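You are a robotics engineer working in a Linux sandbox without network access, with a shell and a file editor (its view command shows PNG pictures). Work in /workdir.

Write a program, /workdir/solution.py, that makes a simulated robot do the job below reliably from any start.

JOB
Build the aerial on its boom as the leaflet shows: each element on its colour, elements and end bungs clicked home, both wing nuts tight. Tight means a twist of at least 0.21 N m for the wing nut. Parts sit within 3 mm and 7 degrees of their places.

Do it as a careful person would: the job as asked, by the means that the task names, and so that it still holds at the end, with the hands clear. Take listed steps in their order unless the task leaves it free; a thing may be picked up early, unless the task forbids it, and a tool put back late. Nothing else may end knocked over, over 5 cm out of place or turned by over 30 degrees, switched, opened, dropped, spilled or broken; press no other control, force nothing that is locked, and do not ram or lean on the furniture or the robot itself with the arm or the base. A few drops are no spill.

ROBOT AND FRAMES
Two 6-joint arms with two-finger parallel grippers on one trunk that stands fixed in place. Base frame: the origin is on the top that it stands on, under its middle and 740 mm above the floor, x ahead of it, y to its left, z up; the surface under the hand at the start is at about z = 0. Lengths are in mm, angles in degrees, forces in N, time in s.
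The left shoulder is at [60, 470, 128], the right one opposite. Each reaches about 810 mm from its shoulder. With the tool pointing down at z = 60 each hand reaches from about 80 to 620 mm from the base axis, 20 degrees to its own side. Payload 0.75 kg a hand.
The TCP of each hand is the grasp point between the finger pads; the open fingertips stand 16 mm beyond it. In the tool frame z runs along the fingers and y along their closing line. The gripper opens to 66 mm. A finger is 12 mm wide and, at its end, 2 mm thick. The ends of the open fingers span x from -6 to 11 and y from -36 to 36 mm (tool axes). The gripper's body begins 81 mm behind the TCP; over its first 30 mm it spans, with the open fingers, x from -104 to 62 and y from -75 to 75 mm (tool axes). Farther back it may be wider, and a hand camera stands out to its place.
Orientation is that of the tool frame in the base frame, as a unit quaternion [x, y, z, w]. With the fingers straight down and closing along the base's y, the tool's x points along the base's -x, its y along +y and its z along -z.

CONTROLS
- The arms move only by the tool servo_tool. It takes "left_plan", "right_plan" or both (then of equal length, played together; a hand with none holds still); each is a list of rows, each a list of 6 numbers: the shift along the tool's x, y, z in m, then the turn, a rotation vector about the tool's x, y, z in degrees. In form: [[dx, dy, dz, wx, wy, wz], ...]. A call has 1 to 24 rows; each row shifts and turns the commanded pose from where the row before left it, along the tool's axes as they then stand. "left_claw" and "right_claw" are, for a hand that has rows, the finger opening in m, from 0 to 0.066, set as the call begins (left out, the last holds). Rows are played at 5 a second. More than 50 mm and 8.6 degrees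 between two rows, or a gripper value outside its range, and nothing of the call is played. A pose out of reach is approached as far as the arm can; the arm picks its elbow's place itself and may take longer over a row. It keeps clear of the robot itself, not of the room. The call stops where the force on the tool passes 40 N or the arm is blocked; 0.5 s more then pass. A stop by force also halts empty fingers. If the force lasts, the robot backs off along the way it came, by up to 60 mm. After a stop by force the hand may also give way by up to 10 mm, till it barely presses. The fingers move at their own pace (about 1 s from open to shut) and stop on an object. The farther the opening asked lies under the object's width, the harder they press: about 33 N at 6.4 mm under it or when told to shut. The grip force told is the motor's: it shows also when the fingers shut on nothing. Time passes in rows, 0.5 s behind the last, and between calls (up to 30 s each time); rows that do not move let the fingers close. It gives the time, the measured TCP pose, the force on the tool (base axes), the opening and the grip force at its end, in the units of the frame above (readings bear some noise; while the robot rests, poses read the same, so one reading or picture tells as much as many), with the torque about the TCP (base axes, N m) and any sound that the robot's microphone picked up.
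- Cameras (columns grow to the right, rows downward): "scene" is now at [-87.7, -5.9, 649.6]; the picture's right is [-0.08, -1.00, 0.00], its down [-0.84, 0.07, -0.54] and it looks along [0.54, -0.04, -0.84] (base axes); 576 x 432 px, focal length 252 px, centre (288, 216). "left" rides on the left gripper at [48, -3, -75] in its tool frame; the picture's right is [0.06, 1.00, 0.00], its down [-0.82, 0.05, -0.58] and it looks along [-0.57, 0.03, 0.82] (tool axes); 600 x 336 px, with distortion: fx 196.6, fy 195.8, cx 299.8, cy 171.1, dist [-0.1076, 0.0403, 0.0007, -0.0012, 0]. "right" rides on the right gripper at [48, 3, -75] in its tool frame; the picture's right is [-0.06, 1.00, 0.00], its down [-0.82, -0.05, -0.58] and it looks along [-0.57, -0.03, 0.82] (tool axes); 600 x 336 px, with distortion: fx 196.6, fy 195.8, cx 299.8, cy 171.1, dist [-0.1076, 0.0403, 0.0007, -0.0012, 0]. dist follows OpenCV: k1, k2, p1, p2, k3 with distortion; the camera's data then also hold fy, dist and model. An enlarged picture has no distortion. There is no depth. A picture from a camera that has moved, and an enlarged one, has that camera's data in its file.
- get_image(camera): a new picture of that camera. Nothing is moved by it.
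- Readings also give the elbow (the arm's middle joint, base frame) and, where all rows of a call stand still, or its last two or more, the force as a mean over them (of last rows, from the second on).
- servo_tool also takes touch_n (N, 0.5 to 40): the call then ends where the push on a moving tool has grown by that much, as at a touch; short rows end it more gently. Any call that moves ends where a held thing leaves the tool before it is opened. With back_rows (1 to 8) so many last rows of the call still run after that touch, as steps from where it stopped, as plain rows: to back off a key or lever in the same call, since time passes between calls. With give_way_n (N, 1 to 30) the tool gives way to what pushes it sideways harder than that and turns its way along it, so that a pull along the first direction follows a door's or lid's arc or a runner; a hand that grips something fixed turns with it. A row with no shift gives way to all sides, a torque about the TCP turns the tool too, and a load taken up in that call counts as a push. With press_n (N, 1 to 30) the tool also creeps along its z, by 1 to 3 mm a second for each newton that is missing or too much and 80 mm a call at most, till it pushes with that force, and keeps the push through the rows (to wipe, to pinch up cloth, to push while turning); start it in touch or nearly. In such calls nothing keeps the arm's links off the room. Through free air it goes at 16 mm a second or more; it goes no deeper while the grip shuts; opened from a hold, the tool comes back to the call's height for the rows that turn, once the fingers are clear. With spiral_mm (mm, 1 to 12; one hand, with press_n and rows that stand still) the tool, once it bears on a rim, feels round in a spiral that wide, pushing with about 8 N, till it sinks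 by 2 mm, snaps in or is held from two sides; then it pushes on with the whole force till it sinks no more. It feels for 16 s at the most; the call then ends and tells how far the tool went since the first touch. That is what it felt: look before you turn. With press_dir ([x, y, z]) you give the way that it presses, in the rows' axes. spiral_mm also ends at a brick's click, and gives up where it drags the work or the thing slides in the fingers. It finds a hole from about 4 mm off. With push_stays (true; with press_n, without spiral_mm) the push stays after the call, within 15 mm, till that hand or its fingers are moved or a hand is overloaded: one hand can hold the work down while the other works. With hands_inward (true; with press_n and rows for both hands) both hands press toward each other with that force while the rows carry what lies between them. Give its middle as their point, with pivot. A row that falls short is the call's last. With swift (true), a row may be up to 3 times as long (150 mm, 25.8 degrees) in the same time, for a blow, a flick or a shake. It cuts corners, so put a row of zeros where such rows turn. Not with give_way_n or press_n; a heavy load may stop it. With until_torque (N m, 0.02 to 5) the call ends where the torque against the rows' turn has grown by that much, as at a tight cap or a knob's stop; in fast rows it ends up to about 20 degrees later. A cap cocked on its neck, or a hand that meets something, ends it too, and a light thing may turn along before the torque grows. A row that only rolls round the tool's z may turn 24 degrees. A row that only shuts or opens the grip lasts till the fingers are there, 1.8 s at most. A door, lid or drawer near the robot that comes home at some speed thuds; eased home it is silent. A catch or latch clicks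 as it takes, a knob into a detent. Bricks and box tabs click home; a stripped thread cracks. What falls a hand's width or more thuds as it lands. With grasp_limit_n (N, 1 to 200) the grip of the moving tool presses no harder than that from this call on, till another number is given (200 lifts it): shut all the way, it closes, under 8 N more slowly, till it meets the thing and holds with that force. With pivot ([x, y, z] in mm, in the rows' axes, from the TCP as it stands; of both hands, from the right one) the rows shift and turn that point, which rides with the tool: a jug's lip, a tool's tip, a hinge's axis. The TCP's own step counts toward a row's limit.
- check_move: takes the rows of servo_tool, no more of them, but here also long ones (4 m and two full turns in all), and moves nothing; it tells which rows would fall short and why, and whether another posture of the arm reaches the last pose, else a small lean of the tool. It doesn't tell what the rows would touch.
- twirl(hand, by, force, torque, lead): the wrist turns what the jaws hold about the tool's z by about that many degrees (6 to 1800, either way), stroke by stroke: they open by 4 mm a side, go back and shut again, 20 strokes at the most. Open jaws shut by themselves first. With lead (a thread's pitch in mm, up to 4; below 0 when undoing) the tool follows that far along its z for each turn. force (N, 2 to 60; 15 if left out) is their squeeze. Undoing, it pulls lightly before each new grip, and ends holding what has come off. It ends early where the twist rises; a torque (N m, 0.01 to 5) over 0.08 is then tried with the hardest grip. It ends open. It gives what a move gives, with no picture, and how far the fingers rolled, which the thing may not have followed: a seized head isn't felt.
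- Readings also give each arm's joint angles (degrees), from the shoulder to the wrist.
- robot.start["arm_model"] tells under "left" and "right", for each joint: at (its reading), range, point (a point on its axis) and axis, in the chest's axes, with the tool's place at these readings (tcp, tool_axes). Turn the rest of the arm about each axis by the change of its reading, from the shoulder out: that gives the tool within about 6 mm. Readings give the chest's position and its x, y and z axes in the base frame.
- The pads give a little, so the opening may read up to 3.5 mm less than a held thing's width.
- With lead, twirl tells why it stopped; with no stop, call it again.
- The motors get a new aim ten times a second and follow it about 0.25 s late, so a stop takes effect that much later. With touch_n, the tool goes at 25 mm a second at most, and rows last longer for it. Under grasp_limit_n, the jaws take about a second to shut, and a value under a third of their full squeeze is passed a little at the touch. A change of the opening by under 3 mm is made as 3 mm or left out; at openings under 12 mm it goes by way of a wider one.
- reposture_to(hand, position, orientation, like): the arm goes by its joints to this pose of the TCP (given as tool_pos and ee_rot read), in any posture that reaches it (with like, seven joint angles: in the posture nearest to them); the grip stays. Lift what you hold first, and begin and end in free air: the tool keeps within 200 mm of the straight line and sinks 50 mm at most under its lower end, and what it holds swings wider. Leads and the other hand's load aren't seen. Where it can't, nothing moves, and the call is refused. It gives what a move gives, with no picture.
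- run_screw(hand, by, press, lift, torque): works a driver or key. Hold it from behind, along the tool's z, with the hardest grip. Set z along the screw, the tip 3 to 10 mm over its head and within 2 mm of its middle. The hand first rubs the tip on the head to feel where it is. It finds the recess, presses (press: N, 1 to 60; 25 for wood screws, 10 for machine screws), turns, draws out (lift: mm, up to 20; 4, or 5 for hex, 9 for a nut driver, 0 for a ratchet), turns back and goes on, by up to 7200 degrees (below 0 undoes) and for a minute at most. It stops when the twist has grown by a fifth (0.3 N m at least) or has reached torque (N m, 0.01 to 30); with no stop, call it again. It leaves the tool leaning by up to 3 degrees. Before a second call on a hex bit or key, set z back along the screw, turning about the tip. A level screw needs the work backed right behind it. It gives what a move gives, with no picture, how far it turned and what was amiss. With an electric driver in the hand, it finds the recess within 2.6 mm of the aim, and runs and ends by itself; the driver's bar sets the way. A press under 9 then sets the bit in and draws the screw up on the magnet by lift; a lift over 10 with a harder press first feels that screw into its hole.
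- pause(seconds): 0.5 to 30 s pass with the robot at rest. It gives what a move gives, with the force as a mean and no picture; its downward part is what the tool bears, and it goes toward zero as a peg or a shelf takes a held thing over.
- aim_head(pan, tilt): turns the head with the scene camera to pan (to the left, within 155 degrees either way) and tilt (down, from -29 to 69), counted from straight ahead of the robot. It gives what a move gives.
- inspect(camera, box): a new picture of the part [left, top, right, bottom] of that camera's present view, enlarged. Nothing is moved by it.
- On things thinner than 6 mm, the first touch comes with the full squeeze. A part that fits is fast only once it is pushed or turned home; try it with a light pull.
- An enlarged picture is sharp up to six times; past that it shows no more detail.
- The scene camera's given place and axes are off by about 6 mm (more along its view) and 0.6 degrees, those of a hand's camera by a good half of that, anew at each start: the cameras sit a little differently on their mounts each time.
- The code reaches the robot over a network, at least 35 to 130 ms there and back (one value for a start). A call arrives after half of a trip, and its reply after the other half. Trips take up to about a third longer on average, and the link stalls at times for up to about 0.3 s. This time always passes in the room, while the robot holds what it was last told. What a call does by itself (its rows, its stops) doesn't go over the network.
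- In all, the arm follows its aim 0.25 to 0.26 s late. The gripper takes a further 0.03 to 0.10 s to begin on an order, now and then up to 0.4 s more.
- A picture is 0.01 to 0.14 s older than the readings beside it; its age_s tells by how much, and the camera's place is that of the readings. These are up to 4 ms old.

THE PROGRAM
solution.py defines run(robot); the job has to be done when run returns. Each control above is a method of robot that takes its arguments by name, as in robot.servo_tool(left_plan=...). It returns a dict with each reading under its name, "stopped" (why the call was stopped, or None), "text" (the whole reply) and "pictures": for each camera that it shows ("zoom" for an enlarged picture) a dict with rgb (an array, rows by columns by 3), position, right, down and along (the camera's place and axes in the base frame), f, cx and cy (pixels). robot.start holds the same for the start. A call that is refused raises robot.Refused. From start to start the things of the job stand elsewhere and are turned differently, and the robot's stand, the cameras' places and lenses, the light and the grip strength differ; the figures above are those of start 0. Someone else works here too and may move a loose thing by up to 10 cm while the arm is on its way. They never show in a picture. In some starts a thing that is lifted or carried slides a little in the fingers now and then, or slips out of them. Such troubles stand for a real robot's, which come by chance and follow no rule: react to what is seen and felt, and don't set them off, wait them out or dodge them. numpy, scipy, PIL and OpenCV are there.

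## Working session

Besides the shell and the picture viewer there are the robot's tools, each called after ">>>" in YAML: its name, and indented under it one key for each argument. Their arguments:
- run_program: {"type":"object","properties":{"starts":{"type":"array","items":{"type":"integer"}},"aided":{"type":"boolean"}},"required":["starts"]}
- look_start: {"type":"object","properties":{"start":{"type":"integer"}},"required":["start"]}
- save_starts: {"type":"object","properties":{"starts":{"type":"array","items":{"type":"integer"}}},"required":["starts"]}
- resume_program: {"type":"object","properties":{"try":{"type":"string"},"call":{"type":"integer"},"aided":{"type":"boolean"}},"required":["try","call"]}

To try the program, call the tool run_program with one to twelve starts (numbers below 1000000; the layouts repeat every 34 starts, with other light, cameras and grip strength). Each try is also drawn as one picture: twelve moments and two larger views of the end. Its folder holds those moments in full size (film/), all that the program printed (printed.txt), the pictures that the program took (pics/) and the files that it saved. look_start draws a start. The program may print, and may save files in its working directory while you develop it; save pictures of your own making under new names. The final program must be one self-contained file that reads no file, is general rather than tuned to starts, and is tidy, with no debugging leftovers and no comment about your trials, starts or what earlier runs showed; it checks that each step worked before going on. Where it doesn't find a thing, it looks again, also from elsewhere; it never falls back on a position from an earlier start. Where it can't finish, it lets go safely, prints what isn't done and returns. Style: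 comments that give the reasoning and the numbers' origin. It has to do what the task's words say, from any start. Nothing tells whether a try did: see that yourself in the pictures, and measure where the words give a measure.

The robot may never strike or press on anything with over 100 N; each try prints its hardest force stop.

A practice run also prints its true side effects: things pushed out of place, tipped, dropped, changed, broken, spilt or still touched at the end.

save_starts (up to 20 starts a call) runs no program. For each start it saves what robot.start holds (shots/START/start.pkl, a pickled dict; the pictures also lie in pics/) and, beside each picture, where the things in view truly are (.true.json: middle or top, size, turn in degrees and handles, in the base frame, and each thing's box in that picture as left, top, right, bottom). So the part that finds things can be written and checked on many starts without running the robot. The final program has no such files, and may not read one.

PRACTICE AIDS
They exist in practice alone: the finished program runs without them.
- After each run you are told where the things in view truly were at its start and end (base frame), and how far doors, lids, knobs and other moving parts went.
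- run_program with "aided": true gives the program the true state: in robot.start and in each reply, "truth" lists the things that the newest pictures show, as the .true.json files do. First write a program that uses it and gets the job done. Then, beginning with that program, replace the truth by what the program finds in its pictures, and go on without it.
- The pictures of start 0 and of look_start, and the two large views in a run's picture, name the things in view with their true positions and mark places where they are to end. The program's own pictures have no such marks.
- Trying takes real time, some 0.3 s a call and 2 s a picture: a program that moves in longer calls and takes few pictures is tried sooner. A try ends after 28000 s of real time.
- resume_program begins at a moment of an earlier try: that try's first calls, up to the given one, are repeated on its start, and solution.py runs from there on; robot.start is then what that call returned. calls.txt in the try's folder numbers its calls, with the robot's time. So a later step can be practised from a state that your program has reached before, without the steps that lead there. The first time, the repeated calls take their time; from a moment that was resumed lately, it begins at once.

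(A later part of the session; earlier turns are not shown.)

>>> run_program:
  starts: [43,53,48,44,41,39,37,42,34,35,36,40]
  aided: true

```text
start 43: the program ran to its end; ended at 2778 s after 1547 calls; force stops 0; side effects: none; picture: runs/047_start43/film.png
truly, at the start (base frame, mm): 
truly, at the end (base frame, mm): loop dipole middle [379.0, 55.0, 45.0], turned 90.0 degrees; orange rain cover middle [378.0, 55.0, 60.0], turned 90.0 degrees; three-rod reflector middle [379.0, 154.0, 78.0], turned -90.0 degrees; red element middle [378.0, -12.0, 48.0], turned -90.0 degrees; yellow element middle [378.0, -59.0, 48.0], turned 90.0 degrees; green element middle [378.0, -106.0, 48.0], turned 90.0 degrees; blue element middle [378.0, -153.0, 48.0], turned -90.0 degrees; white element middle [378.0, -200.0, 48.0], turned -90.0 degrees; wing nut middle [378.0, 56.0, 80.0], turned -24.0 degrees; wing nut middle [379.0, 171.0, 57.0], turned -125.0 degrees; black end bung middle [379.0, 230.0, 37.0], turned 166.0 degrees; black end bung middle [378.0, -255.0, 37.0], turned 0.0 degrees
64(0.68)] [-183.04    3.97   54.87] yaw 26 [ 0.16 -0.  ]
  stroke -60 160.0 False [-4.   -0.23  0.  ] [-0.63  0.18  1.79 -0.    0.07  0.03]
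[v271]  nut [np.float64(0.46), np.float64(0.44), np.float64(0.68)] [-183.9     3.88   54.6 ] yaw 27 [ 0.16 -0.01]
  stroke -62 160.0 False [-4.   -0.37  0.  ] [-0.21  1.81 -2.38  0.25  0.3   0.32]
[v272]  nut [np.float64(0.7)] [-182.24    0.82   52.95] yaw 35 [0. 0.]
  stroke -67 159.0 False [-0.86 -0.17  0.  ] [ 1.31  0.2   1.77 -0.03 -0.08  0.05]
[v273]  nut [np.float64(0.7)] [-183.64    0.11   52.99] yaw 27 [0. 0.]
  stroke -60 160.0 False [-0.11 -0.25  0.  ] [ 0.11 -0.37  3.29 -0.26 -0.11  0.09]
[v274]  nut [np.float64(0.69)] [-182.92    0.18   52.67] yaw 29 [0. 0.]
  stroke -62 160.0 False [-0.18 -0.2   0.  ] [-0.13  0.46  1.44 -0.13  0.17  0.21]
[v275]  nut [np.float64(0.66)] [-183.54    0.36   51.98] yaw 28 [0. 0.]
  stroke -61 159.0 False [-0.37 -0.27  0.  ] [-1.07  0.07  2.54 -0.03 -0.13 -0.09]
[v276]  nut [np.float64(0.72)] [-183.49    0.53   51.51] yaw 30 [0. 0.]
  stroke -63 159.0 False [-0.55 -0.32  0.  ] [ 0.55  0.15  1.6  -0.14  0.07  0.29]
[v277]  nut [np.float64(0.47), np.float64(0.5), np.float64(0.67)] [-183.67    3.31   52.1 ] yaw 28 [0.16 0.  ]
  stroke -62 160.0 False [-4.   -0.43  0.  ] [ 0.18 -0.83  3.13 -0.27 -0.1   0.25]
[v278]  nut [np.float64(0.53), np.float64(0.54), np.float64(0.68)] [-183.49    3.53   51.98] yaw 24 [ 0.16 -0.01]
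  stroke -58 160.0 False [-4.   -0.49  0.  ] [ 0.24  1.65 -1.55  0.34  0.2   0.3 ]
[v279]  nut [np.float64(0.67)] [-182.74    1.2    50.97] yaw 33 [-0. -0.]
  stroke -66 160.0 False [-1.2  -0.39  0.  ] [-0.47  1.7  -1.39  0.2   0.14  0.27]
[v280]  nut [np.float64(0.73)] [-183.45    1.47   50.35] yaw 32 [ 0. -0.]
  stroke -64 102.0 True [-1.5  -0.44  0.  ] [-1.02 -1.29  1.38 -0.08 -0.05  0.  ]
   squeezed 10.8 [-0.56  0.41  0.61 -0.17  0.3   0.56] [-1.78  2.34  3.1 ]
   twist 102.0 0.28 10.8 [-3.4   2.78  2.53] [-0.47  0.61  0.67  0.02  0.04 -0.09]
   twist 107.0 0.34 10.4 [ 3.3  -2.92  4.96] [-0.76  0.87  0.85  0.3  -0.16 -0.41]
[v281]  nut [np.float64(0.72)] [-182.69    0.84   50.68] yaw 70 [ 0. -0.]
  stroke -103 -55.0 True [-0.87 -0.34  0.  ] [-0.04  0.51  0.18  0.14  0.11  0.13]
   squeezed 12.4 [-0.14  0.38 -0.14 -0.17  0.69  1.05] [-2.52  1.93  1.79]
   twist -54.0 0.46 12.4 [-1.2  1.1  2.3] [-0.34  0.29  0.03  0.06  0.07  0.4 ]
[v282]  nut [np.float64(0.71)] [-181.61   -0.28   50.21] yaw 55 [-0.  0.]
STATE 1547 wall 3185 cpu 327 sim 2778
The aerial is built.

start 53: the program ran to its end; ended at 2851 s after 1577 calls; force stops 0; side effects: none; picture: runs/047_start53/film.png
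truly, at the start (base frame, mm): loop dipole middle [464.0, 400.0, 9.0], turned 64.0 degrees; brass matching block middle [253.0, -204.0, 9.0], turned 33.0 degrees; orange rain cover middle [307.0, 139.0, 11.0], turned -49.0 degrees; three-rod reflector middle [291.0, 240.0, 42.0], turned 87.0 degrees; red element middle [376.0, -643.0, 9.0], turned 6.0 degrees; yellow element middle [382.0, -389.0, 9.0], turned 64.0 degrees; green element middle [332.0, -478.0, 9.0], turned -98.0 degrees; blue element middle [531.0, -588.0, 9.0], turned -165.0 degrees; white element middle [205.0, -473.0, 9.0], turned 15.0 degrees; wing nut middle [437.0, -275.0, 7.0], turned -111.0 degrees; wing nut middle [120.0, -277.0, 7.0], turned -94.0 degrees; black end bung middle [315.0, 29.0, 12.0], turned -74.0 degrees; black end bung middle [259.0, -69.0, 12.0], turned -64.0 degrees; aerial boom middle [378.0, -110.0, 56.0], turned -90.0 degrees; leaflet middle [623.0, -141.0, 133.0], turned -100.0 degrees
truly, at the end (base frame, mm): loop dipole middle [378.0, -44.0, 45.0], turned 90.0 degrees; brass matching block middle [379.0, -44.0, 57.0], turned -90.0 degrees; orange rain cover middle [379.0, -45.0, 60.0], turned -1.0 degrees; three-rod reflector middle [378.0, 56.0, 78.0], turned -90.0 degrees; red element middle [378.0, -111.0, 48.0], turned 90.0 degrees; yellow element middle [378.0, -158.0, 48.0], turned 90.0 degrees; green element middle [378.0, -205.0, 48.0], turned -90.0 degrees; blue element middle [377.0, -252.0, 48.0], turned 89.0 degrees; white element middle [377.0, -299.0, 48.0], turned 89.0 degrees; wing nut middle [378.0, -43.0, 80.0], turned 104.0 degrees; wing nut middle [378.0, 72.0, 57.0], turned 177.0 degrees; black end bung middle [379.0, 131.0, 37.0],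 turned 180.0 degrees; black end bung middle [377.0, -354.0, 37.0], turned 0.0 degrees
2   50.24] yaw 17 [0.   0.01]
  stroke -62 116.0 True [-0.53  0.39 -0.  ] [-2.38 -1.75  1.66 -0.22  0.2  -0.41]
   squeezed 8.1 [0.55 0.94 1.03 0.1  0.19 1.1 ] [-0.93  0.27  2.26]
[v277]  nut [np.float64(0.69)] [-182.69    1.27   50.21] yaw 54 [-0.    0.01]
  stroke -98 -47.0 True [-1.25  0.49 -0.  ] [ 0.94  0.65  0.68  0.15 -0.35 -0.43]
   squeezed 11.5 [ 0.74  0.06  0.48 -0.21  0.41  1.52] [0.25 1.3  3.4 ]
   twist -47.0 0.4 11.5 [-1.4   2.65  2.35] [ 0.33 -0.07  0.77 -0.09 -0.23 -0.16]
   twist -42.0 0.38 10.8 [0.04 1.22 3.19] [-0.26 -0.14  1.21  0.11 -0.08 -0.32]
   twist -37.0 0.47 10.8 [0.02 0.66 2.22] [-0.04 -0.32  1.35 -0.05  0.02 -0.21]
[v278]  nut [np.float64(0.7)] [-181.4    -1.27   50.06] yaw 25 [-0.  0.]
  stroke -69 -22.0 True [1.3  0.86 0.  ] [-1.78 -1.58 -0.53 -0.06 -0.06 -0.68]
   squeezed 8.3 [1.55 1.89 1.85 0.09 0.21 1.29] [-2.25  3.4   1.13]
[v279]  nut [np.float64(0.66)] [-184.05   -1.08   50.05] yaw 15 [-0.  0.]
  stroke -60 -13.0 True [1.08 0.69 0.  ] [-1.58 -1.35 -0.32 -0.07 -0.12 -0.6 ]
   squeezed 13.8 [0.39 0.06 0.65 0.05 0.39 1.44] [-1.37  1.37  0.4 ]
   twist -13.0 0.3 8.5 [-0.2   0.82 -3.56] [ 1.96  0.51  2.31 -0.46 -0.18  0.01]
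[v280]  nut [np.float64(0.65)] [-182.97   -1.05   50.04] yaw 2 [0. 0.]
  stroke -46 1.0 True [1.04 0.73 0.  ] [-1.66 -1.05 -1.71  0.17  0.1  -0.63]
Trying again: stopped in row 4 (left hand): the held thing left the tool; the commanded pose is now the measured one
STATE 1530 wall 3233 cpu 326 sim 2775
  fork left 12 0
[v281]  nut [np.float64(0.66)] [-185.65   -1.37   49.59] yaw 1 [0.   0.01]
  stroke -47 0.0 True [1.37 0.24 0.  ] [-2.1  -2.36 -1.27 -0.22  0.18  0.22]
Trying again: stopped in row 4 (left hand): the held thing left the tool; the commanded pose is now the measured one
STATE 1544 wall 3253 cpu 327 sim 2797
  fork left 16 0
[v282]  nut [np.float64(0.63)] [-184.36   -0.75   49.56] yaw 0 [0.   0.01]
  stroke -42 5.0 True [0.74 0.01 0.  ] [-1.11 -2.67  0.25 -0.29  0.34  0.2 ]
Trying again: stopped in row 4 (left hand): the held thing left the tool; the commanded pose is now the measured one
STATE 1559 wall 3272 cpu 327 sim 2820
  fork left 16 0
[v283]  nut [np.float64(0.64)] [-183.68   -0.66   49.76] yaw -1 [-0.    0.01]
  stroke -40 6.0 True [ 0.66 -0.09  0.  ] [-2.2  -2.26 -0.73 -0.27  0.21  0.02]
Trying again: stopped in row 4 (left hand): the held thing left the tool; the commanded pose is now the measured one
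Stopped: debug limit
STATE 1577 wall 3300 cpu 328 sim 2851
Not done: second nut

start 48: the program ran to its end; ended at 3359 s after 1840 calls; force stops 0; side effects: none; picture: runs/047_start48/film.png
truly, at the start (base frame, mm): 
truly, at the end (base frame, mm): loop dipole middle [378.0, -45.0, 45.0], turned -90.0 degrees; brass matching block middle [379.0, -46.0, 57.0], turned -180.0 degrees; orange rain cover middle [379.0, -46.0, 60.0], turned 0.0 degrees; three-rod reflector middle [378.0, 55.0, 78.0], turned -90.0 degrees; red element middle [378.0, -113.0, 48.0], turned -90.0 degrees; yellow element middle [378.0, -160.0, 48.0], turned 89.0 degrees; green element middle [378.0, -207.0, 48.0], turned 90.0 degrees; blue element middle [378.0, -254.0, 48.0], turned 90.0 degrees; white element middle [378.0, -301.0, 48.0], turned 90.0 degrees; wing nut middle [378.0, -45.0, 80.0], turned 25.0 degrees; wing nut middle [378.0, 70.0, 57.0], turned 34.0 degrees; black end bung middle [378.0, 130.0, 37.0], turned -180.0 degrees; electric cross screwdriver middle [368.0, 769.0, 159.0], turned 0.0 degrees; way bar (green end pushed in: it drives in; red: o middle [368.0, 764.0, 108.0], slid to 5.0 (shut -5.0, open 5.0); tool block middle [368.0, 770.0, 35.0], turned 0.0 degrees
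truly, parts that move: way bar (green end pushed in: it drives in; red: o slides from -5 (shut) to 5 (open) mm: 5 at the start, 5 to 5 on the way, 5 at the end
9.0 False [-1.13 -0.79  0.  ] [-1.01  0.56 -1.1   0.38  0.07 -0.37]
[v333]  nut [np.float64(0.71)] [-182.78    1.79   53.2 ] yaw 21 [0. 0.]
  stroke -62 160.0 False [-1.82 -0.71  0.  ] [-0.64  1.2  -2.21  0.36 -0.02 -0.3 ]
[v334]  nut [np.float64(0.69)] [-182.98    1.45   52.35] yaw 22 [0.01 0.  ]
  stroke -63 159.0 False [-1.51 -0.67  0.  ] [-0.76 -0.45  2.04  0.35 -0.09 -0.58]
[v335]  nut [np.float64(0.66)] [-181.86    1.17   52.22] yaw 21 [0. 0.]
  stroke -62 160.0 False [-1.21 -0.39  0.  ] [-0.14  1.04 -0.48  0.17  0.17 -0.21]
[v336]  nut [np.float64(0.7)] [-182.67    1.82   52.13] yaw 22 [0. 0.]
  stroke -63 160.0 False [-1.86 -0.3   0.  ] [-0.01  0.79  1.7   0.06  0.16 -0.25]
[v337]  nut [np.float64(0.68)] [-183.66    1.09   51.91] yaw 21 [0. 0.]
  stroke -62 160.0 False [-1.1  -0.38  0.  ] [-0.85  0.82 -0.97  0.17  0.19 -0.26]
[v338]  nut [np.float64(0.66)] [-182.48    1.69   51.35] yaw 21 [0. 0.]
  stroke -62 159.0 False [-1.72 -0.24  0.  ] [-1.44  0.76  1.79 -0.07  0.16 -0.26]
[v339]  nut [np.float64(0.66)] [-183.45    1.41   51.3 ] yaw 23 [0. 0.]
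  stroke -64 160.0 False [-1.44 -0.29  0.  ] [-0.54  0.48 -0.31  0.11  0.42 -0.18]
[v340]  nut [np.float64(0.67)] [-183.42    1.36   50.89] yaw 20 [0. 0.]
  stroke -61 159.0 False [-1.38 -0.33  0.  ] [-1.37  0.07 -0.83  0.04  0.15 -0.29]
[v341]  nut [np.float64(0.69)] [-182.71    1.59   50.32] yaw 21 [0. 0.]
  stroke -62 94.0 True [-1.61 -0.24  0.  ] [-0.69  0.7  -1.68  0.08  0.26 -0.17]
   squeezed 12.5 [-1.03 -0.21 -0.77  0.05  0.19  0.59] [-1.    0.28  0.19]
   twist 94.0 0.24 12.5 [-3.57  1.42  0.08] [-1.3  -0.21 -0.57  0.1   0.05 -0.69]
   twist 99.0 0.29 12.5 [-3.04  0.73  3.79] [-1.16 -0.47 -0.74  0.07  0.1  -0.65]
   twist 104.0 0.32 12.5 [-4.63  2.03  0.16] [-1.14 -0.53 -0.72  0.01  0.15 -0.59]
   twist 110.0 0.39 12.5 [-4.71  0.77  0.06] [-1.05 -0.41 -0.65 -0.03 -0.04 -0.61]
   twist 114.0 0.4 12.5 [-5.89  1.84  0.04] [-1.24 -0.31 -0.59  0.21 -0.08 -0.78]
   twist 120.0 0.4 12.9 [-4.89  1.79  0.14] [-1.27 -0.51 -0.55  0.11 -0.08 -0.72]
   twist 126.0 0.29 12.5 [ 2.94 -4.15  4.29] [-1.62 -0.39 -0.47 -0.05  0.22 -0.49]
   twist 131.0 0.49 12.9 [-1.45 -1.56  0.3 ] [-2.29 -0.16  0.03 -0.11  0.41 -0.4 ]
   twist 136.0 0.52 12.9 [-1.93 -0.7   6.42] [-2.67 -0.28  0.11  0.03  0.26 -0.58]
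   twist 141.0 0.62 12.5 [-6.97  2.46  0.01] [-2.85 -0.2   0.43  0.18  0.43 -0.62]
[v342]  nut [np.float64(0.69)] [-182.06    1.51   50.07] yaw 35 [0.   0.01]
STATE 1840 wall 4026 cpu 518 sim 3359
The aerial is built.

start 44: the program ran to its end; ended at 2940 s after 1596 calls; force stops 1, the hardest at 40 N; side effects: none; picture: runs/047_start44/film.png
truly, at the start (base frame, mm): 
truly, at the end (base frame, mm): loop dipole middle [390.0, -4.0, 52.0], turned -93.0 degrees; orange rain cover middle [390.0, -5.0, 67.0], turned 177.0 degrees; three-rod reflector middle [395.0, 95.0, 88.0], turned -92.0 degrees; red element middle [387.0, -71.0, 54.0], turned 88.0 degrees; yellow element middle [385.0, -118.0, 53.0], turned -93.0 degrees; green element middle [383.0, -165.0, 51.0], turned -93.0 degrees; blue element middle [381.0, -212.0, 50.0], turned -93.0 degrees; white element middle [379.0, -259.0, 49.0], turned -92.0 degrees; wing nut middle [262.0, 190.0, 9.0], turned 0.0 degrees; wing nut middle [390.0, -4.0, 87.0], turned 125.0 degrees; black end bung middle [398.0, 171.0, 50.0], turned 178.0 degrees; black end bung middle [377.0, -314.0, 36.0], turned -3.0 degrees
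37  0.02] [-0.42  0.12  4.44]
  peck [ 1.04 -0.6 ] [ 2.1  -1.4   5.19 -0.43 -0.36  0.  ] past entry 1.3 [ 1.2 -1.4 11.5]
  peck [1.04 0.6 ] [ 2.08 -0.81  5.27 -0.27 -0.37 -0.15] past entry 1.2 [ 0.2 -0.4  8.5]
   push [ 2.21 -0.99  5.3  -0.67 -0.63 -0.14] [ 0.08 -0.18  7.77]
[v306]  grip second nut 0.73 [-0.16  0.01 -0.35 -0.13 -1.43 -0.2 ] 12.4
  aerial 0.4 [-2.73  0.98 -0.05] [0.01 0.01 0.03]
[v307]  boom 0.29 [-2.73  1.56 -0.02] [ 0.01 -0.02 -0.03]
[v308]  stud 0.18 [7.68 5.17 3.34]
Trying again: the stud can't be made out
[v309]  grip second nut 0.74 [-0.08  0.01 -0.01 -0.04 -0.4   0.  ] 12.4
[v310]  grip second nut 0.7 [ 0.05 -0.01  0.01  0.16  0.24  0.07] 12.4
[v311]  spot second nut 0.69 [-0.37 -0.85  1.86  0.06  0.01 -0.29]
STATE 1495 wall 3091 cpu 343 sim 2590
[v312]  slide 0.32 [ 0.79 -7.92  0.62  0.   -0.01 -0.01] 1.3
[v313]  on stud reflector 0.28 [-5.63 -5.66 -3.77  1.99  0.67 -2.  ]
  gone reflector
[v314]  search reflector [347.  88.] 0.29 0.05
[v315]  search reflector [426. 104.] 0.63 0.63
STATE 1506 wall 3246 cpu 472 sim 2595
[v316]  slide 0.37 [ 0.81 -8.69  0.56  0.   -0.01 -0.01] 1.3
[v317]  spot reflector 0.62 [-5.29 -2.22  7.28 -0.74 -0.11  0.5 ]
[v318]  spot reflector 0.61 [-0.39  0.31  0.97 -0.34  0.14 -0.34]
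Trying again: no hand can get at the reflector
STATE 1522 wall 3288 cpu 480 sim 2683
[v319]  slide 0.35 [ 0.74 -8.18  0.55  0.01 -0.01 -0.02] 1.3
[v320]  spot reflector 0.59 [-0.18 -0.08  0.48 -0.07  0.07 -0.27]
[v321]  spot reflector 0.6 [-0.44  0.41  0.15  0.02  0.01  0.05]
Trying again: no hand can get at the reflector
STATE 1540 wall 3371 cpu 533 sim 2738
[v322]  slide 0.35 [ 0.78 -8.15  0.57  0.01 -0.01 -0.02] 1.3
[v323]  spot reflector 0.58 [ 0.45 -0.25 -0.43 -0.13  0.   -0.11]
[v324]  spot reflector 0.59 [-0.24  0.02  0.11  0.15 -0.05  0.11]
Trying again: no hand can get at the reflector
STATE 1558 wall 3514 cpu 629 sim 2822
[v325]  slide 0.35 [ 0.76 -8.73  0.54  0.01 -0.01 -0.02] 1.3
[v326]  spot reflector 0.61 [ 0.19  0.03 -0.2   0.   -0.02  0.01]
[v327]  spot reflector 0.59 [-0.11 -0.26  0.36 -0.13 -0.05  0.01]
Trying again: no hand can get at the reflector
STATE 1576 wall 3597 cpu 682 sim 2878
[v328]  slide 0.34 [ 0.73 -8.68  0.51  0.01 -0.01 -0.02] 1.3
[v329]  spot reflector 0.57 [-0.23  0.04  1.43 -0.57 -0.33 -0.15]
[v330]  spot reflector 0.6 [ 0.03  0.27 -1.72  0.69  0.38  0.18]
Trying again: no hand can get at the reflector
Stopped: debug limit
STATE 1596 wall 3683 cpu 736 sim 2940
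Not done: reflector, second nut

start 41: the program ran to its end; ended at 2309 s after 1216 calls; force stops 0; side effects: none; picture: runs/047_start41/film.png
truly, at the start (base frame, mm): 
truly, at the end (base frame, mm): loop dipole middle [328.0, 107.0, 45.0], turned 90.0 degrees; brass matching block middle [328.0, 107.0, 57.0], turned -90.0 degrees; orange rain cover middle [328.0, 106.0, 60.0], turned 180.0 degrees; three-rod reflector middle [328.0, 205.0, 78.0], turned -90.0 degrees; red element middle [328.0, 38.0, 48.0], turned -90.0 degrees; yellow element middle [328.0, -9.0, 48.0], turned -90.0 degrees; green element middle [328.0, -56.0, 48.0], turned -90.0 degrees; blue element middle [328.0, -103.0, 48.0], turned -90.0 degrees; white element middle [327.0, -150.0, 48.0], turned -90.0 degrees; wing nut middle [328.0, 106.0, 80.0], turned -158.0 degrees; wing nut middle [172.0, -424.0, 7.0], turned -91.0 degrees; black end bung middle [327.0, -204.0, 37.0], turned -74.0 degrees; black end bung middle [329.0, 281.0, 37.0], turned 0.0 degrees
 -0.  ] [ 1.21  0.97 -1.14  0.22 -0.02  0.06]
[v228]  nut [np.float64(0.77)] [-69.28   1.09  73.13] yaw 11 [ 0.01 -0.  ]
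  stroke -64 77.0 True [-1.15  0.17 -0.  ] [ 0.49  0.47 -0.71  0.04 -0.02  0.03]
   squeezed 12.1 [-0.59 -0.13 -0.13  0.07 -0.07  0.65] [-0.35  0.67 -0.03]
   twist 77.0 0.14 12.1 [-1.99  2.63  0.16] [-0.17  0.77 -0.22  0.16  0.27 -0.18]
   twist 83.0 0.13 12.2 [-0.63  0.71  0.09] [-0.11  0.2  -0.53  0.08  0.18 -0.24]
   twist 88.0 0.18 12.2 [-0.11  0.94  2.94] [-0.04  0.14 -0.51  0.13 -0.   -0.38]
   twist 93.0 0.29 12.2 [-1.07  0.94 -1.79] [-0.04 -0.04 -0.44  0.05  0.18 -0.24]
   twist 99.0 0.28 12.2 [-0.46  0.36  3.14] [ 0.12 -0.14 -0.51 -0.21  0.2  -0.09]
   twist 105.0 0.32 12.4 [-2.23  2.19 -4.67] [-0.14 -0.14 -0.36 -0.01  0.2  -0.21]
   twist 110.0 0.4 12.4 [-0.76  0.28  2.48] [ 0.04 -0.47 -0.45 -0.03  0.06 -0.29]
   twist 116.0 0.41 12.6 [ 0.06 -0.42  2.34] [ 0.08 -0.48 -0.46 -0.09  0.02 -0.27]
   twist 121.0 0.48 12.6 [ 0.56 -1.84 -2.22] [-0.04 -0.3  -0.11  0.07 -0.12 -0.42]
   twist 127.0 0.47 12.6 [ 0.06 -1.04 -3.37] [ 0.32 -0.12 -0.14 -0.01  0.09 -0.18]
   twist 132.0 0.6 12.8 [ 0.36 -0.91 -4.27] [ 0.01  0.05 -0.25 -0.11 -0.04 -0.22]
   twist 138.0 0.6 12.8 [ 0.51 -0.66 -4.31] [-0.02  0.22 -0.15 -0.09 -0.04 -0.2 ]
[v229]  nut [np.float64(0.73)] [-70.29   1.29  72.73] yaw 21 [ 0.01 -0.  ]
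STATE 1164 wall 2493 cpu 295 sim 2115
[v230]  slide 0.63 [-0.06  0.26 -0.23  0.01 -0.   -0.03] 1.9
[v231]  on stud reflector 0.63 [-0.56  0.11 -1.45 -0.43 -0.04 -0.11]
Trying again: no hand can get at the second nut
STATE 1176 wall 2568 cpu 339 sim 2161
[v232]  slide 0.63 [-0.05  0.26 -0.24  0.01 -0.   -0.03] 1.9
[v233]  on stud reflector 0.63 [-0.61  0.07 -1.38 -0.44 -0.05 -0.11]
Trying again: no hand can get at the second nut
STATE 1186 wall 2648 cpu 385 sim 2198
[v234]  slide 0.63 [-0.05  0.27 -0.23  0.01 -0.   -0.03] 1.9
[v235]  on stud reflector 0.63 [-0.62  0.06 -1.34 -0.43 -0.05 -0.11]
Trying again: no hand can get at the second nut
STATE 1196 wall 2758 cpu 434 sim 2235
[v236]  slide 0.62 [-0.06  0.21 -0.19  0.01 -0.   -0.03] 1.9
[v237]  on stud reflector 0.63 [-0.64  0.05 -1.31 -0.43 -0.05 -0.11]
Trying again: no hand can get at the second nut
STATE 1206 wall 2840 cpu 480 sim 2272
[v238]  slide 0.62 [-0.07  0.2  -0.19  0.01 -0.   -0.03] 1.9
[v239]  on stud reflector 0.63 [-0.65  0.04 -1.31 -0.44 -0.01 -0.1 ]
Trying again: no hand can get at the second nut
Stopped: debug limit
STATE 1216 wall 2913 cpu 525 sim 2309
Not done: second nut

start 39: the program ran to its end; ended at 3086 s after 1665 calls; force stops 0; side effects: none; picture: runs/047_start39/film.png
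truly, at the start (base frame, mm): 
truly, at the end (base frame, mm): loop dipole middle [379.0, 53.0, 45.0], turned 90.0 degrees; brass matching block middle [379.0, 53.0, 57.0], turned -179.0 degrees; orange rain cover middle [379.0, 52.0, 60.0], turned 180.0 degrees; three-rod reflector middle [378.0, 152.0, 78.0], turned -90.0 degrees; red element middle [378.0, -14.0, 48.0], turned -90.0 degrees; yellow element middle [378.0, -61.0, 48.0], turned -90.0 degrees; green element middle [378.0, -108.0, 48.0], turned 90.0 degrees; blue element middle [378.0, -155.0, 48.0], turned -90.0 degrees; white element middle [378.0, -202.0, 48.0], turned 90.0 degrees; wing nut middle [378.0, 169.0, 57.0], turned 26.0 degrees; wing nut middle [378.0, 54.0, 80.0], turned -79.0 degrees; black end bung middle [378.0, 228.0, 37.0], turned 0.0 degrees; black end bung middle [378.0, -257.0, 37.0], turned 180.0 degrees
] [-182.46    1.49   53.36] yaw 32 [0. 0.]
  stroke -63 160.0 False [-1.52 -0.21  0.  ] [ 0.48 -0.74  0.79 -0.36 -0.12  0.28]
[v306]  nut [np.float64(0.73)] [-183.21    0.25   52.88] yaw 29 [0. 0.]
  stroke -60 160.0 False [-0.29 -0.2   0.  ] [-0.11  0.58  1.21 -0.21  0.16  0.36]
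[v307]  nut [np.float64(0.74)] [-183.63    0.94   52.23] yaw 31 [0. 0.]
  stroke -62 160.0 False [-0.98 -0.3   0.  ] [-0.62 -0.39  0.54 -0.09  0.21  0.2 ]
[v308]  nut [np.float64(0.76)] [-182.95    0.73   52.18] yaw 30 [0. 0.]
  stroke -61 160.0 False [-0.78 -0.25  0.  ] [-0.12  1.1   0.5   0.13  0.18  0.17]
[v309]  nut [np.float64(0.75)] [-183.96    1.23   52.23] yaw 31 [0. 0.]
  stroke -62 159.0 False [-1.24 -0.4   0.  ] [-0.42  0.37  1.1  -0.02 -0.08  0.17]
[v310]  nut [np.float64(0.76)] [-183.75    0.62   51.31] yaw 30 [0. 0.]
  stroke -61 160.0 False [-0.67 -0.51  0.  ] [0.39 0.76 1.79 0.23 0.02 0.14]
[v311]  nut [np.float64(0.76)] [-183.36    0.92   51.05] yaw 30 [0. 0.]
  stroke -61 159.0 False [-0.96 -0.54  0.  ] [ 0.88 -0.15  1.07 -0.01 -0.06  0.31]
[v312]  nut [np.float64(0.73)] [-183.63    0.32   51.1 ] yaw 28 [0. 0.]
  stroke -59 159.0 False [-0.35 -0.62  0.  ] [-0.72 -0.    0.91 -0.    0.06  0.29]
[v313]  nut [np.float64(0.75)] [-182.95    1.05   50.41] yaw 31 [0. 0.]
  stroke -62 159.0 False [-1.08 -0.58  0.  ] [-0.12  0.39  1.22  0.1  -0.07  0.23]
[v314]  nut [np.float64(0.75)] [-183.49    0.91   49.92] yaw 30 [0. 0.]
  stroke -61 105.0 True [-0.93 -0.64  0.  ] [-0.82 -1.35  4.04 -0.43 -0.18  0.38]
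   squeezed 5.5 [-0.19 -0.3   3.73 -0.23  0.2   0.84] [-3.19  1.73 -0.63]
[v315]  nut [np.float64(0.7)] [-182.74    0.75   50.5 ] yaw 72 [0. 0.]
  stroke -103 -50.0 True [-0.75 -0.54  0.  ] [ 0.58  1.52  0.96  0.11 -0.28  0.32]
   squeezed 10.8 [ 1.99  1.26  0.07 -0.09  0.1   1.44] [0.54 0.97 2.77]
   twist -48.0 0.32 10.6 [ 2.83 -0.47  2.61] [ 1.6   1.17  0.23 -0.06 -0.07  0.82]
   twist -42.0 0.47 10.1 [3.1  0.58 2.85] [ 1.04  1.13  0.46 -0.21  0.1   0.94]
[v316]  nut [np.float64(0.75)] [-178.77   -1.23   49.82] yaw 44 [0. 0.]
  stroke -75 -27.0 True [1.22 0.36 0.  ] [-0.78 -1.03 -0.34  0.11  0.08 -0.29]
   squeezed 12.5 [-0.45  1.31  0.33  0.36  0.39  1.1 ] [-1.83  2.3   1.77]
   twist -27.0 0.45 12.7 [-1.45  2.61  4.95] [ 0.06  0.88  0.48 -0.08  0.23  0.31]
   twist -21.0 0.45 12.7 [ 1.99 -2.41  4.94] [-0.13  0.55  0.59 -0.03 -0.11  0.06]
[v317]  nut [np.float64(0.69)] [-183.04   -0.47   50.23] yaw 26 [0. 0.]
STATE 1665 wall 3598 cpu 403 sim 3086
The aerial is built.

start 37: the program ran to its end; ended at 2459 s after 1288 calls; force stops 0; side effects: none; picture: runs/047_start37/film.png
truly, at the start (base frame, mm): 
truly, at the end (base frame, mm): loop dipole middle [378.0, 4.0, 45.0], turned -90.0 degrees; brass matching block middle [378.0, 4.0, 57.0], turned 180.0 degrees; orange rain cover middle [378.0, 5.0, 60.0], turned 0.0 degrees; three-rod reflector middle [378.0, 105.0, 78.0], turned -90.0 degrees; red element middle [378.0, -63.0, 48.0], turned -90.0 degrees; yellow element middle [378.0, -110.0, 48.0], turned -90.0 degrees; green element middle [378.0, -157.0, 48.0], turned -90.0 degrees; blue element middle [378.0, -204.0, 48.0], turned 90.0 degrees; white element middle [378.0, -251.0, 48.0], turned 90.0 degrees; wing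 nut middle [378.0, 5.0, 79.0], turned -24.0 degrees; wing nut middle [354.0, -34.0, 7.0], turned 79.0 degrees; black end bung middle [379.0, 180.0, 37.0], turned 180.0 degrees; black end bung middle [378.0, -305.0, 37.0], turned 0.0 degrees; tool block middle [368.0, 820.0, 35.0], turned 0.0 degrees
 0.62 -0.81  0.29  0.2  -0.09]
   twist 147.0 0.3 12.3 [ 0.68 -0.59 -0.24] [-0.01  0.1  -1.21 -0.04 -0.2  -0.18]
   twist 153.0 0.34 12.3 [-2.39  3.53 -5.62] [ 0.2   0.31  1.59 -0.08 -0.17 -0.11]
   twist 159.0 0.3 12.3 [ 1.32 -1.56 -1.71] [ 0.08  0.33  2.88 -0.08 -0.03 -0.05]
   twist 165.0 0.37 12.3 [-1.89  3.16 -3.74] [ 0.62 -0.65  1.68 -0.14 -0.11 -0.05]
[v236]  nut [np.float64(0.67)] [-69.36   1.48  73.07] yaw -10 [ 0.01 -0.  ]
  stroke -48 1.0 True [-1.55  0.69 -0.  ] [-0.84 -0.55  3.77 -0.28 -0.12 -0.09]
   squeezed 9.9 [ 4.22 -1.45  5.42 -1.28 -0.92  1.46] [ 2.8  -3.76  0.7 ]
[v237]  nut [np.float64(0.4), np.float64(0.33), np.float64(0.6)] [-69.57   5.83  73.08] yaw -14 [0.16 0.01]
  stroke -43 6.0 True [-4.    0.65 -0.  ] [-0.45 -1.1   6.66 -0.25  0.01  0.28]
   squeezed 10.9 [ 2.36 -0.93  4.75 -0.92 -0.81  1.51] [ 2.05 -3.7   3.62]
   twist 7.0 0.41 11.4 [-1.33  0.41  0.92] [ 0.25 -0.5   5.92 -0.25  0.01  0.34]
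[v238]  nut [np.float64(0.66)] [-71.79  -0.6   72.37] yaw -24 [0. 0.]
STATE 1196 wall 2644 cpu 313 sim 2292
[v239]  slide 0.55 [ 0.07  0.12  0.1   0.02 -0.   -0.03] 2.9
[v240]  on stud reflector 0.55 [-0.61  1.3  -0.85  0.07  0.45  0.1 ]
[v241]  spot second nut 0.85 [-0.69 -0.34  2.43  0.62  0.05  0.92]
Trying again: no hand can get at the second nut
STATE 1214 wall 2671 cpu 319 sim 2324
[v242]  slide 0.55 [ 0.02  0.51  0.15  0.01 -0.01 -0.01] 2.9
[v243]  on stud reflector 0.56 [-0.34  1.36 -1.15  0.08  0.39  0.09]
[v244]  spot second nut 0.85 [-0.18 -0.09  0.66  0.69  0.01  0.2 ]
Trying again: no hand can get at the second nut
STATE 1232 wall 2714 cpu 327 sim 2356
[v245]  slide 0.55 [ 0.07  0.08  0.09  0.02 -0.   -0.02] 2.9
[v246]  on stud reflector 0.55 [-0.61  1.31 -0.79  0.09  0.36  0.08]
[v247]  spot second nut 0.85 [ 0.31  0.06 -0.05 -0.3   0.2  -0.06]
Trying again: no hand can get at the second nut
STATE 1250 wall 2749 cpu 333 sim 2388
[v248]  slide 0.55 [ 0.07  0.11  0.09  0.02 -0.   -0.03] 2.9
[v249]  on stud reflector 0.56 [-0.36  1.35 -1.11  0.08  0.34  0.08]
[v250]  spot second nut 0.85 [-0.22 -0.02  0.16  0.02  0.21 -0.01]
Trying again: no hand can get at the second nut
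STATE 1268 wall 2781 cpu 340 sim 2420
[v251]  slide 0.55 [ 0.07  0.1   0.09  0.02 -0.   -0.03] 2.9
[v252]  on stud reflector 0.55 [-0.56  1.29 -0.87  0.06  0.37  0.08]
[v253]  spot second nut 0.86 [ 0.13 -0.04  0.03 -0.2   0.2  -0.05]
Trying again: no hand can get at the second nut
Stopped: debug limit
STATE 1288 wall 2819 cpu 347 sim 2459
Not done: second nut

start 42: the program ran to its end; ended at 3114 s after 1618 calls; force stops 0; side effects: none; picture: runs/047_start42/film.png
truly, at the start (base frame, mm): 
truly, at the end (base frame, mm): loop dipole middle [278.0, 54.0, 45.0], turned -91.0 degrees; brass matching block middle [279.0, 54.0, 57.0], turned 89.0 degrees; orange rain cover middle [279.0, 53.0, 60.0], turned -1.0 degrees; three-rod reflector middle [279.0, 153.0, 78.0], turned -90.0 degrees; red element middle [278.0, -14.0, 48.0], turned -91.0 degrees; yellow element middle [278.0, -61.0, 48.0], turned 90.0 degrees; green element middle [278.0, -108.0, 48.0], turned 90.0 degrees; blue element middle [278.0, -155.0, 48.0], turned -90.0 degrees; white element middle [278.0, -202.0, 48.0], turned -90.0 degrees; wing nut middle [278.0, 54.0, 80.0], turned 92.0 degrees; wing nut middle [278.0, 169.0, 57.0], turned 37.0 degrees; black end bung middle [278.0, 229.0, 37.0], turned 180.0 degrees; black end bung middle [278.0, -256.0, 37.0], turned 180.0 degrees
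ke -63 159.0 False [-1.66 -0.06  0.  ] [-0.39  0.12  1.25  0.16 -0.26 -0.25]
[v314]  nut [np.float64(0.68)] [-183.42    0.96   53.78] yaw 20 [0. 0.]
  stroke -62 160.0 False [-1.   -0.11  0.  ] [-0.62  0.92  0.02  0.12  0.24  0.27]
[v315]  nut [np.float64(0.67)] [-182.56    1.74   53.59] yaw 22 [0. 0.]
  stroke -64 160.0 False [-1.78  0.02 -0.  ] [-0.53  0.99  0.14  0.07  0.01  0.12]
[v316]  nut [np.float64(0.67)] [-182.75    1.78   53.19] yaw 22 [0. 0.]
  stroke -64 160.0 False [-1.81  0.11 -0.  ] [-0.74  0.76  0.3  -0.02  0.21  0.25]
[v317]  nut [np.float64(0.66)] [-183.45    1.95   53.57] yaw 20 [0. 0.]
  stroke -63 160.0 False [-1.97  0.06 -0.  ] [-0.72  1.7  -0.88  0.26  0.36  0.26]
[v318]  nut [np.float64(0.68)] [-183.05    1.68   52.99] yaw 24 [0. 0.]
  stroke -66 160.0 False [-1.72  0.09 -0.  ] [-0.62  1.01 -0.3   0.27  0.37  0.18]
[v319]  nut [np.float64(0.68)] [-183.12    1.71   51.69] yaw 20 [0.01 0.  ]
  stroke -63 160.0 False [-1.77  0.11 -0.  ] [-0.54  0.59  1.75  0.04 -0.13 -0.02]
[v320]  nut [np.float64(0.68)] [-183.3     1.39   51.69] yaw 21 [0.01 0.  ]
  stroke -63 161.0 False [-1.45  0.09 -0.  ] [-0.67  0.65 -0.18  0.07  0.1   0.18]
[v321]  nut [np.float64(0.67)] [-182.95    1.87   51.35] yaw 20 [0. 0.]
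  stroke -62 161.0 False [-1.92  0.14 -0.  ] [-0.38  0.65 -0.26  0.1   0.22  0.27]
[v322]  nut [np.float64(0.67)] [-183.19    1.77   51.09] yaw 20 [ 0. -0.]
  stroke -62 160.0 False [-1.81  0.14 -0.  ] [-0.97  0.85 -0.56  0.3   0.03 -0.08]
[v323]  nut [np.float64(0.66)] [-183.59    1.73   50.63] yaw 20 [0. 0.]
  stroke -63 96.0 True [-1.76  0.06 -0.  ] [-1.01 -0.37  1.95 -0.26  0.16  0.35]
   squeezed 12.2 [-0.91 -0.21 -0.98  0.01  0.4   1.07] [-0.57  0.53  0.6 ]
   twist 97.0 0.26 12.2 [-1.37 -0.36  1.19] [-1.35 -0.24 -0.66  0.05  0.29 -0.15]
   twist 102.0 0.29 12.4 [-2.47 -0.18 -1.55] [-1.59 -0.23 -0.6   0.24  0.21 -0.4 ]
   twist 108.0 0.32 12.6 [-2.95 -0.99 -2.06] [-1.49 -0.1  -0.59  0.02  0.36 -0.06]
   twist 113.0 0.47 12.6 [-4.74  0.19  1.12] [-1.27 -0.14 -0.69  0.29  0.01 -0.52]
   twist 120.0 0.38 12.6 [-5.39 -0.19 -1.78] [-1.02 -0.01 -0.68 -0.01  0.2  -0.05]
   twist 125.0 0.33 11.9 [ 0.76 -0.06  1.84] [-1.04  0.8  -0.26  0.03  0.44  0.17]
   twist 130.0 0.52 11.7 [0.72 0.88 6.04] [-1.33  0.47 -0.09 -0.17  0.28  0.19]
   twist 136.0 0.57 11.6 [-2.53  2.62  3.62] [-1.79  0.33  0.07  0.04  0.21 -0.1 ]
[v324]  nut [np.float64(0.7)] [-183.2     1.5    50.33] yaw 37 [0. 0.]
STATE 1618 wall 3520 cpu 398 sim 3114
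The aerial is built.

start 34: the program ran to its end; ended at 3174 s after 1703 calls; force stops 0; side effects: none; picture: runs/047_start34/film.png
truly, at the start (base frame, mm): 
truly, at the end (base frame, mm): loop dipole middle [378.0, -45.0, 45.0], turned -90.0 degrees; orange rain cover middle [378.0, -44.0, 60.0], turned 90.0 degrees; three-rod reflector middle [379.0, 53.0, 78.0], turned -90.0 degrees; red element middle [378.0, -113.0, 48.0], turned 90.0 degrees; yellow element middle [378.0, -160.0, 48.0], turned 90.0 degrees; green element middle [378.0, -207.0, 48.0], turned 90.0 degrees; blue element middle [378.0, -254.0, 48.0], turned 90.0 degrees; white element middle [378.0, -301.0, 48.0], turned 90.0 degrees; wing nut middle [378.0, 70.0, 57.0], turned 45.0 degrees; wing nut middle [378.0, -45.0, 79.0], turned -154.0 degrees; black end bung middle [378.0, 129.0, 37.0], turned -151.0 degrees; black end bung middle [378.0, -355.0, 37.0], turned -167.0 degrees; tool block middle [368.0, 770.0, 35.0], turned 0.0 degrees
 -61 160.0 False [ 0.13 -1.1   0.  ] [-1.66  0.34 -0.96  0.36  0.42 -0.32]
[v307]  nut [np.float64(0.73)] [-182.13    1.11   52.44] yaw 21 [0. 0.]
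  stroke -64 160.0 False [-1.12 -0.89  0.  ] [-1.5  -0.01  0.79  0.3   0.08 -0.54]
[v308]  nut [np.float64(0.72)] [-182.12    0.87   52.33] yaw 18 [-0.  0.]
  stroke -61 160.0 False [-0.87 -0.67  0.  ] [ 0.07  1.5  -0.88  0.19  0.14 -0.23]
[v309]  nut [np.float64(0.72)] [-182.83    0.99   52.01] yaw 22 [ 0. -0.]
  stroke -65 159.0 False [-1.  -0.6  0. ] [-0.11  1.55 -0.84  0.07  0.11 -0.2 ]
[v310]  nut [np.float64(0.72)] [-183.3     1.2    51.39] yaw 21 [0. 0.]
  stroke -64 159.0 False [-1.21 -0.62  0.  ] [-1.67  0.68 -0.77  0.32  0.15 -0.51]
[v311]  nut [np.float64(0.71)] [-182.95    1.38   51.06] yaw 19 [0. 0.]
  stroke -62 160.0 False [-1.38 -0.57  0.  ] [-0.96  0.69 -1.03  0.3   0.08 -0.48]
[v312]  nut [np.float64(0.7)] [-182.75    1.29   50.86] yaw 19 [-0.  0.]
  stroke -62 160.0 False [-1.29 -0.48  0.  ] [ 0.28  0.41 -0.26  0.03 -0.06 -0.34]
[v313]  nut [np.float64(0.71)] [-181.9     1.57   50.72] yaw 20 [-0.  0.]
  stroke -62 160.0 False [-1.56 -0.22  0.  ] [-1.09 -0.34 -0.28  0.29  0.05 -0.72]
[v314]  nut [np.float64(0.66)] [-182.7    1.3   50.5] yaw 18 [-0.  0.]
  stroke -60 160.0 False [-1.29 -0.11  0.  ] [-0.67  0.37 -0.66  0.27 -0.05 -0.67]
[v315]  nut [np.float64(0.72)] [-183.29    1.6    49.99] yaw 17 [-0.  0.]
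  stroke -60 160.0 False [-1.58 -0.13  0.  ] [ 1.22 -0.24  2.31  0.11 -0.26 -0.62]
[v316]  nut [np.float64(0.69)] [-184.19    0.84   49.9 ] yaw 11 [-0.  0.]
  stroke -54 93.0 True [-0.8  -0.33  0.  ] [-1.1  -0.14 -0.12 -0.    0.19 -0.41]
   squeezed 12.4 [-0.09  0.44 -0.34 -0.09  0.15  0.7 ] [-0.48  0.64  0.04]
   twist 92.0 0.19 12.4 [-1.    1.36 -0.02] [-0.18  0.41 -0.35  0.03  0.03 -0.63]
   twist 97.0 0.25 12.4 [-3.05  3.23 -0.4 ] [-0.36  0.35 -0.23  0.08  0.02 -0.68]
   twist 102.0 0.31 12.4 [-1.44  1.68  4.76] [-0.34 -0.12 -0.2   0.11  0.05 -0.73]
   twist 107.0 0.32 12.4 [-3.21  2.33  0.38] [-0.52 -0.27 -0.13 -0.05 -0.11 -0.7 ]
   twist 113.0 0.37 12.6 [-1.39 -0.4   1.91] [-0.86 -0.07 -0.21  0.09 -0.17 -0.8 ]
   twist 118.0 0.37 12.6 [-5.08  2.53 -1.82] [-1.19 -0.19  0.01  0.16  0.02 -0.8 ]
   twist 124.0 0.35 12.4 [-0.22  1.12 -0.58] [-1.56 -0.28  0.08 -0.14  0.51 -0.45]
   twist 128.0 0.52 12.4 [-2.3   1.43 -0.48] [-1.87 -0.57  0.41 -0.03  0.16 -0.69]
[v317]  nut [np.float64(0.76)] [-182.47    1.35   50.1 ] yaw 45 [-0.  0.]
STATE 1703 wall 3517 cpu 345 sim 3174
The aerial is built.

start 35: the program ran to its end; ended at 2813 s after 1505 calls; force stops 0; side effects: none; picture: runs/047_start35/film.png
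truly, at the start (base frame, mm): loop dipole middle [275.0, 403.0, 9.0], turned 96.0 degrees; brass matching block middle [514.0, 45.0, 9.0], turned 49.0 degrees; orange rain cover middle [295.0, 19.0, 11.0], turned 17.0 degrees; three-rod reflector middle [376.0, 294.0, 42.0], turned 90.0 degrees; red element middle [320.0, -521.0, 9.0], turned -48.0 degrees; yellow element middle [462.0, -284.0, 9.0], turned 83.0 degrees; green element middle [431.0, -28.0, 9.0], turned 3.0 degrees; blue element middle [109.0, -229.0, 9.0], turned 14.0 degrees; white element middle [161.0, -27.0, 9.0], turned -113.0 degrees; wing nut middle [366.0, -382.0, 7.0], turned 75.0 degrees; wing nut middle [459.0, -346.0, 7.0], turned 144.0 degrees; black end bung middle [315.0, 187.0, 12.0], turned -113.0 degrees; black end bung middle [237.0, 69.0, 12.0], turned -109.0 degrees; aerial boom middle [378.0, -10.0, 56.0], turned -90.0 degrees; leaflet middle [676.0, -3.0, 133.0], turned -92.0 degrees
truly, at the end (base frame, mm): loop dipole middle [378.0, 56.0, 45.0], turned 90.0 degrees; orange rain cover middle [378.0, 55.0, 60.0], turned -90.0 degrees; three-rod reflector middle [379.0, 155.0, 78.0], turned -90.0 degrees; red element middle [378.0, -11.0, 48.0], turned -90.0 degrees; yellow element middle [378.0, -58.0, 48.0], turned -90.0 degrees; green element middle [378.0, -105.0, 48.0], turned -90.0 degrees; blue element middle [378.0, -152.0, 48.0], turned 90.0 degrees; white element middle [378.0, -199.0, 48.0], turned -90.0 degrees; wing nut middle [378.0, 172.0, 57.0], turned -141.0 degrees; wing nut middle [378.0, 57.0, 80.0], turned -19.0 degrees; black end bung middle [378.0, -254.0, 37.0], turned -15.0 degrees; black end bung middle [378.0, 231.0, 37.0], turned 180.0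 degrees
 stroke -64 160.0 False [-1.14 -0.2   0.  ] [ 0.22  0.63  0.68 -0.1   0.28  0.34]
[v272]  nut [np.float64(0.77)] [-183.18    0.87   52.92] yaw 29 [0. 0.]
  stroke -62 160.0 False [-0.92 -0.2   0.  ] [-1.17  0.74  0.67 -0.01  0.1   0.13]
[v273]  nut [np.float64(0.78)] [-183.48    1.02   52.57] yaw 30 [0. 0.]
  stroke -63 159.0 False [-1.05 -0.25  0.  ] [-0.18 -0.3   0.62 -0.01  0.08  0.12]
[v274]  nut [np.float64(0.79)] [-183.25    0.48   52.67] yaw 28 [0. 0.]
  stroke -61 159.0 False [-0.51 -0.27  0.  ] [ 0.13  0.36  3.22 -0.15 -0.15  0.16]
[v275]  nut [np.float64(0.8)] [-183.5     0.17   51.83] yaw 30 [0. 0.]
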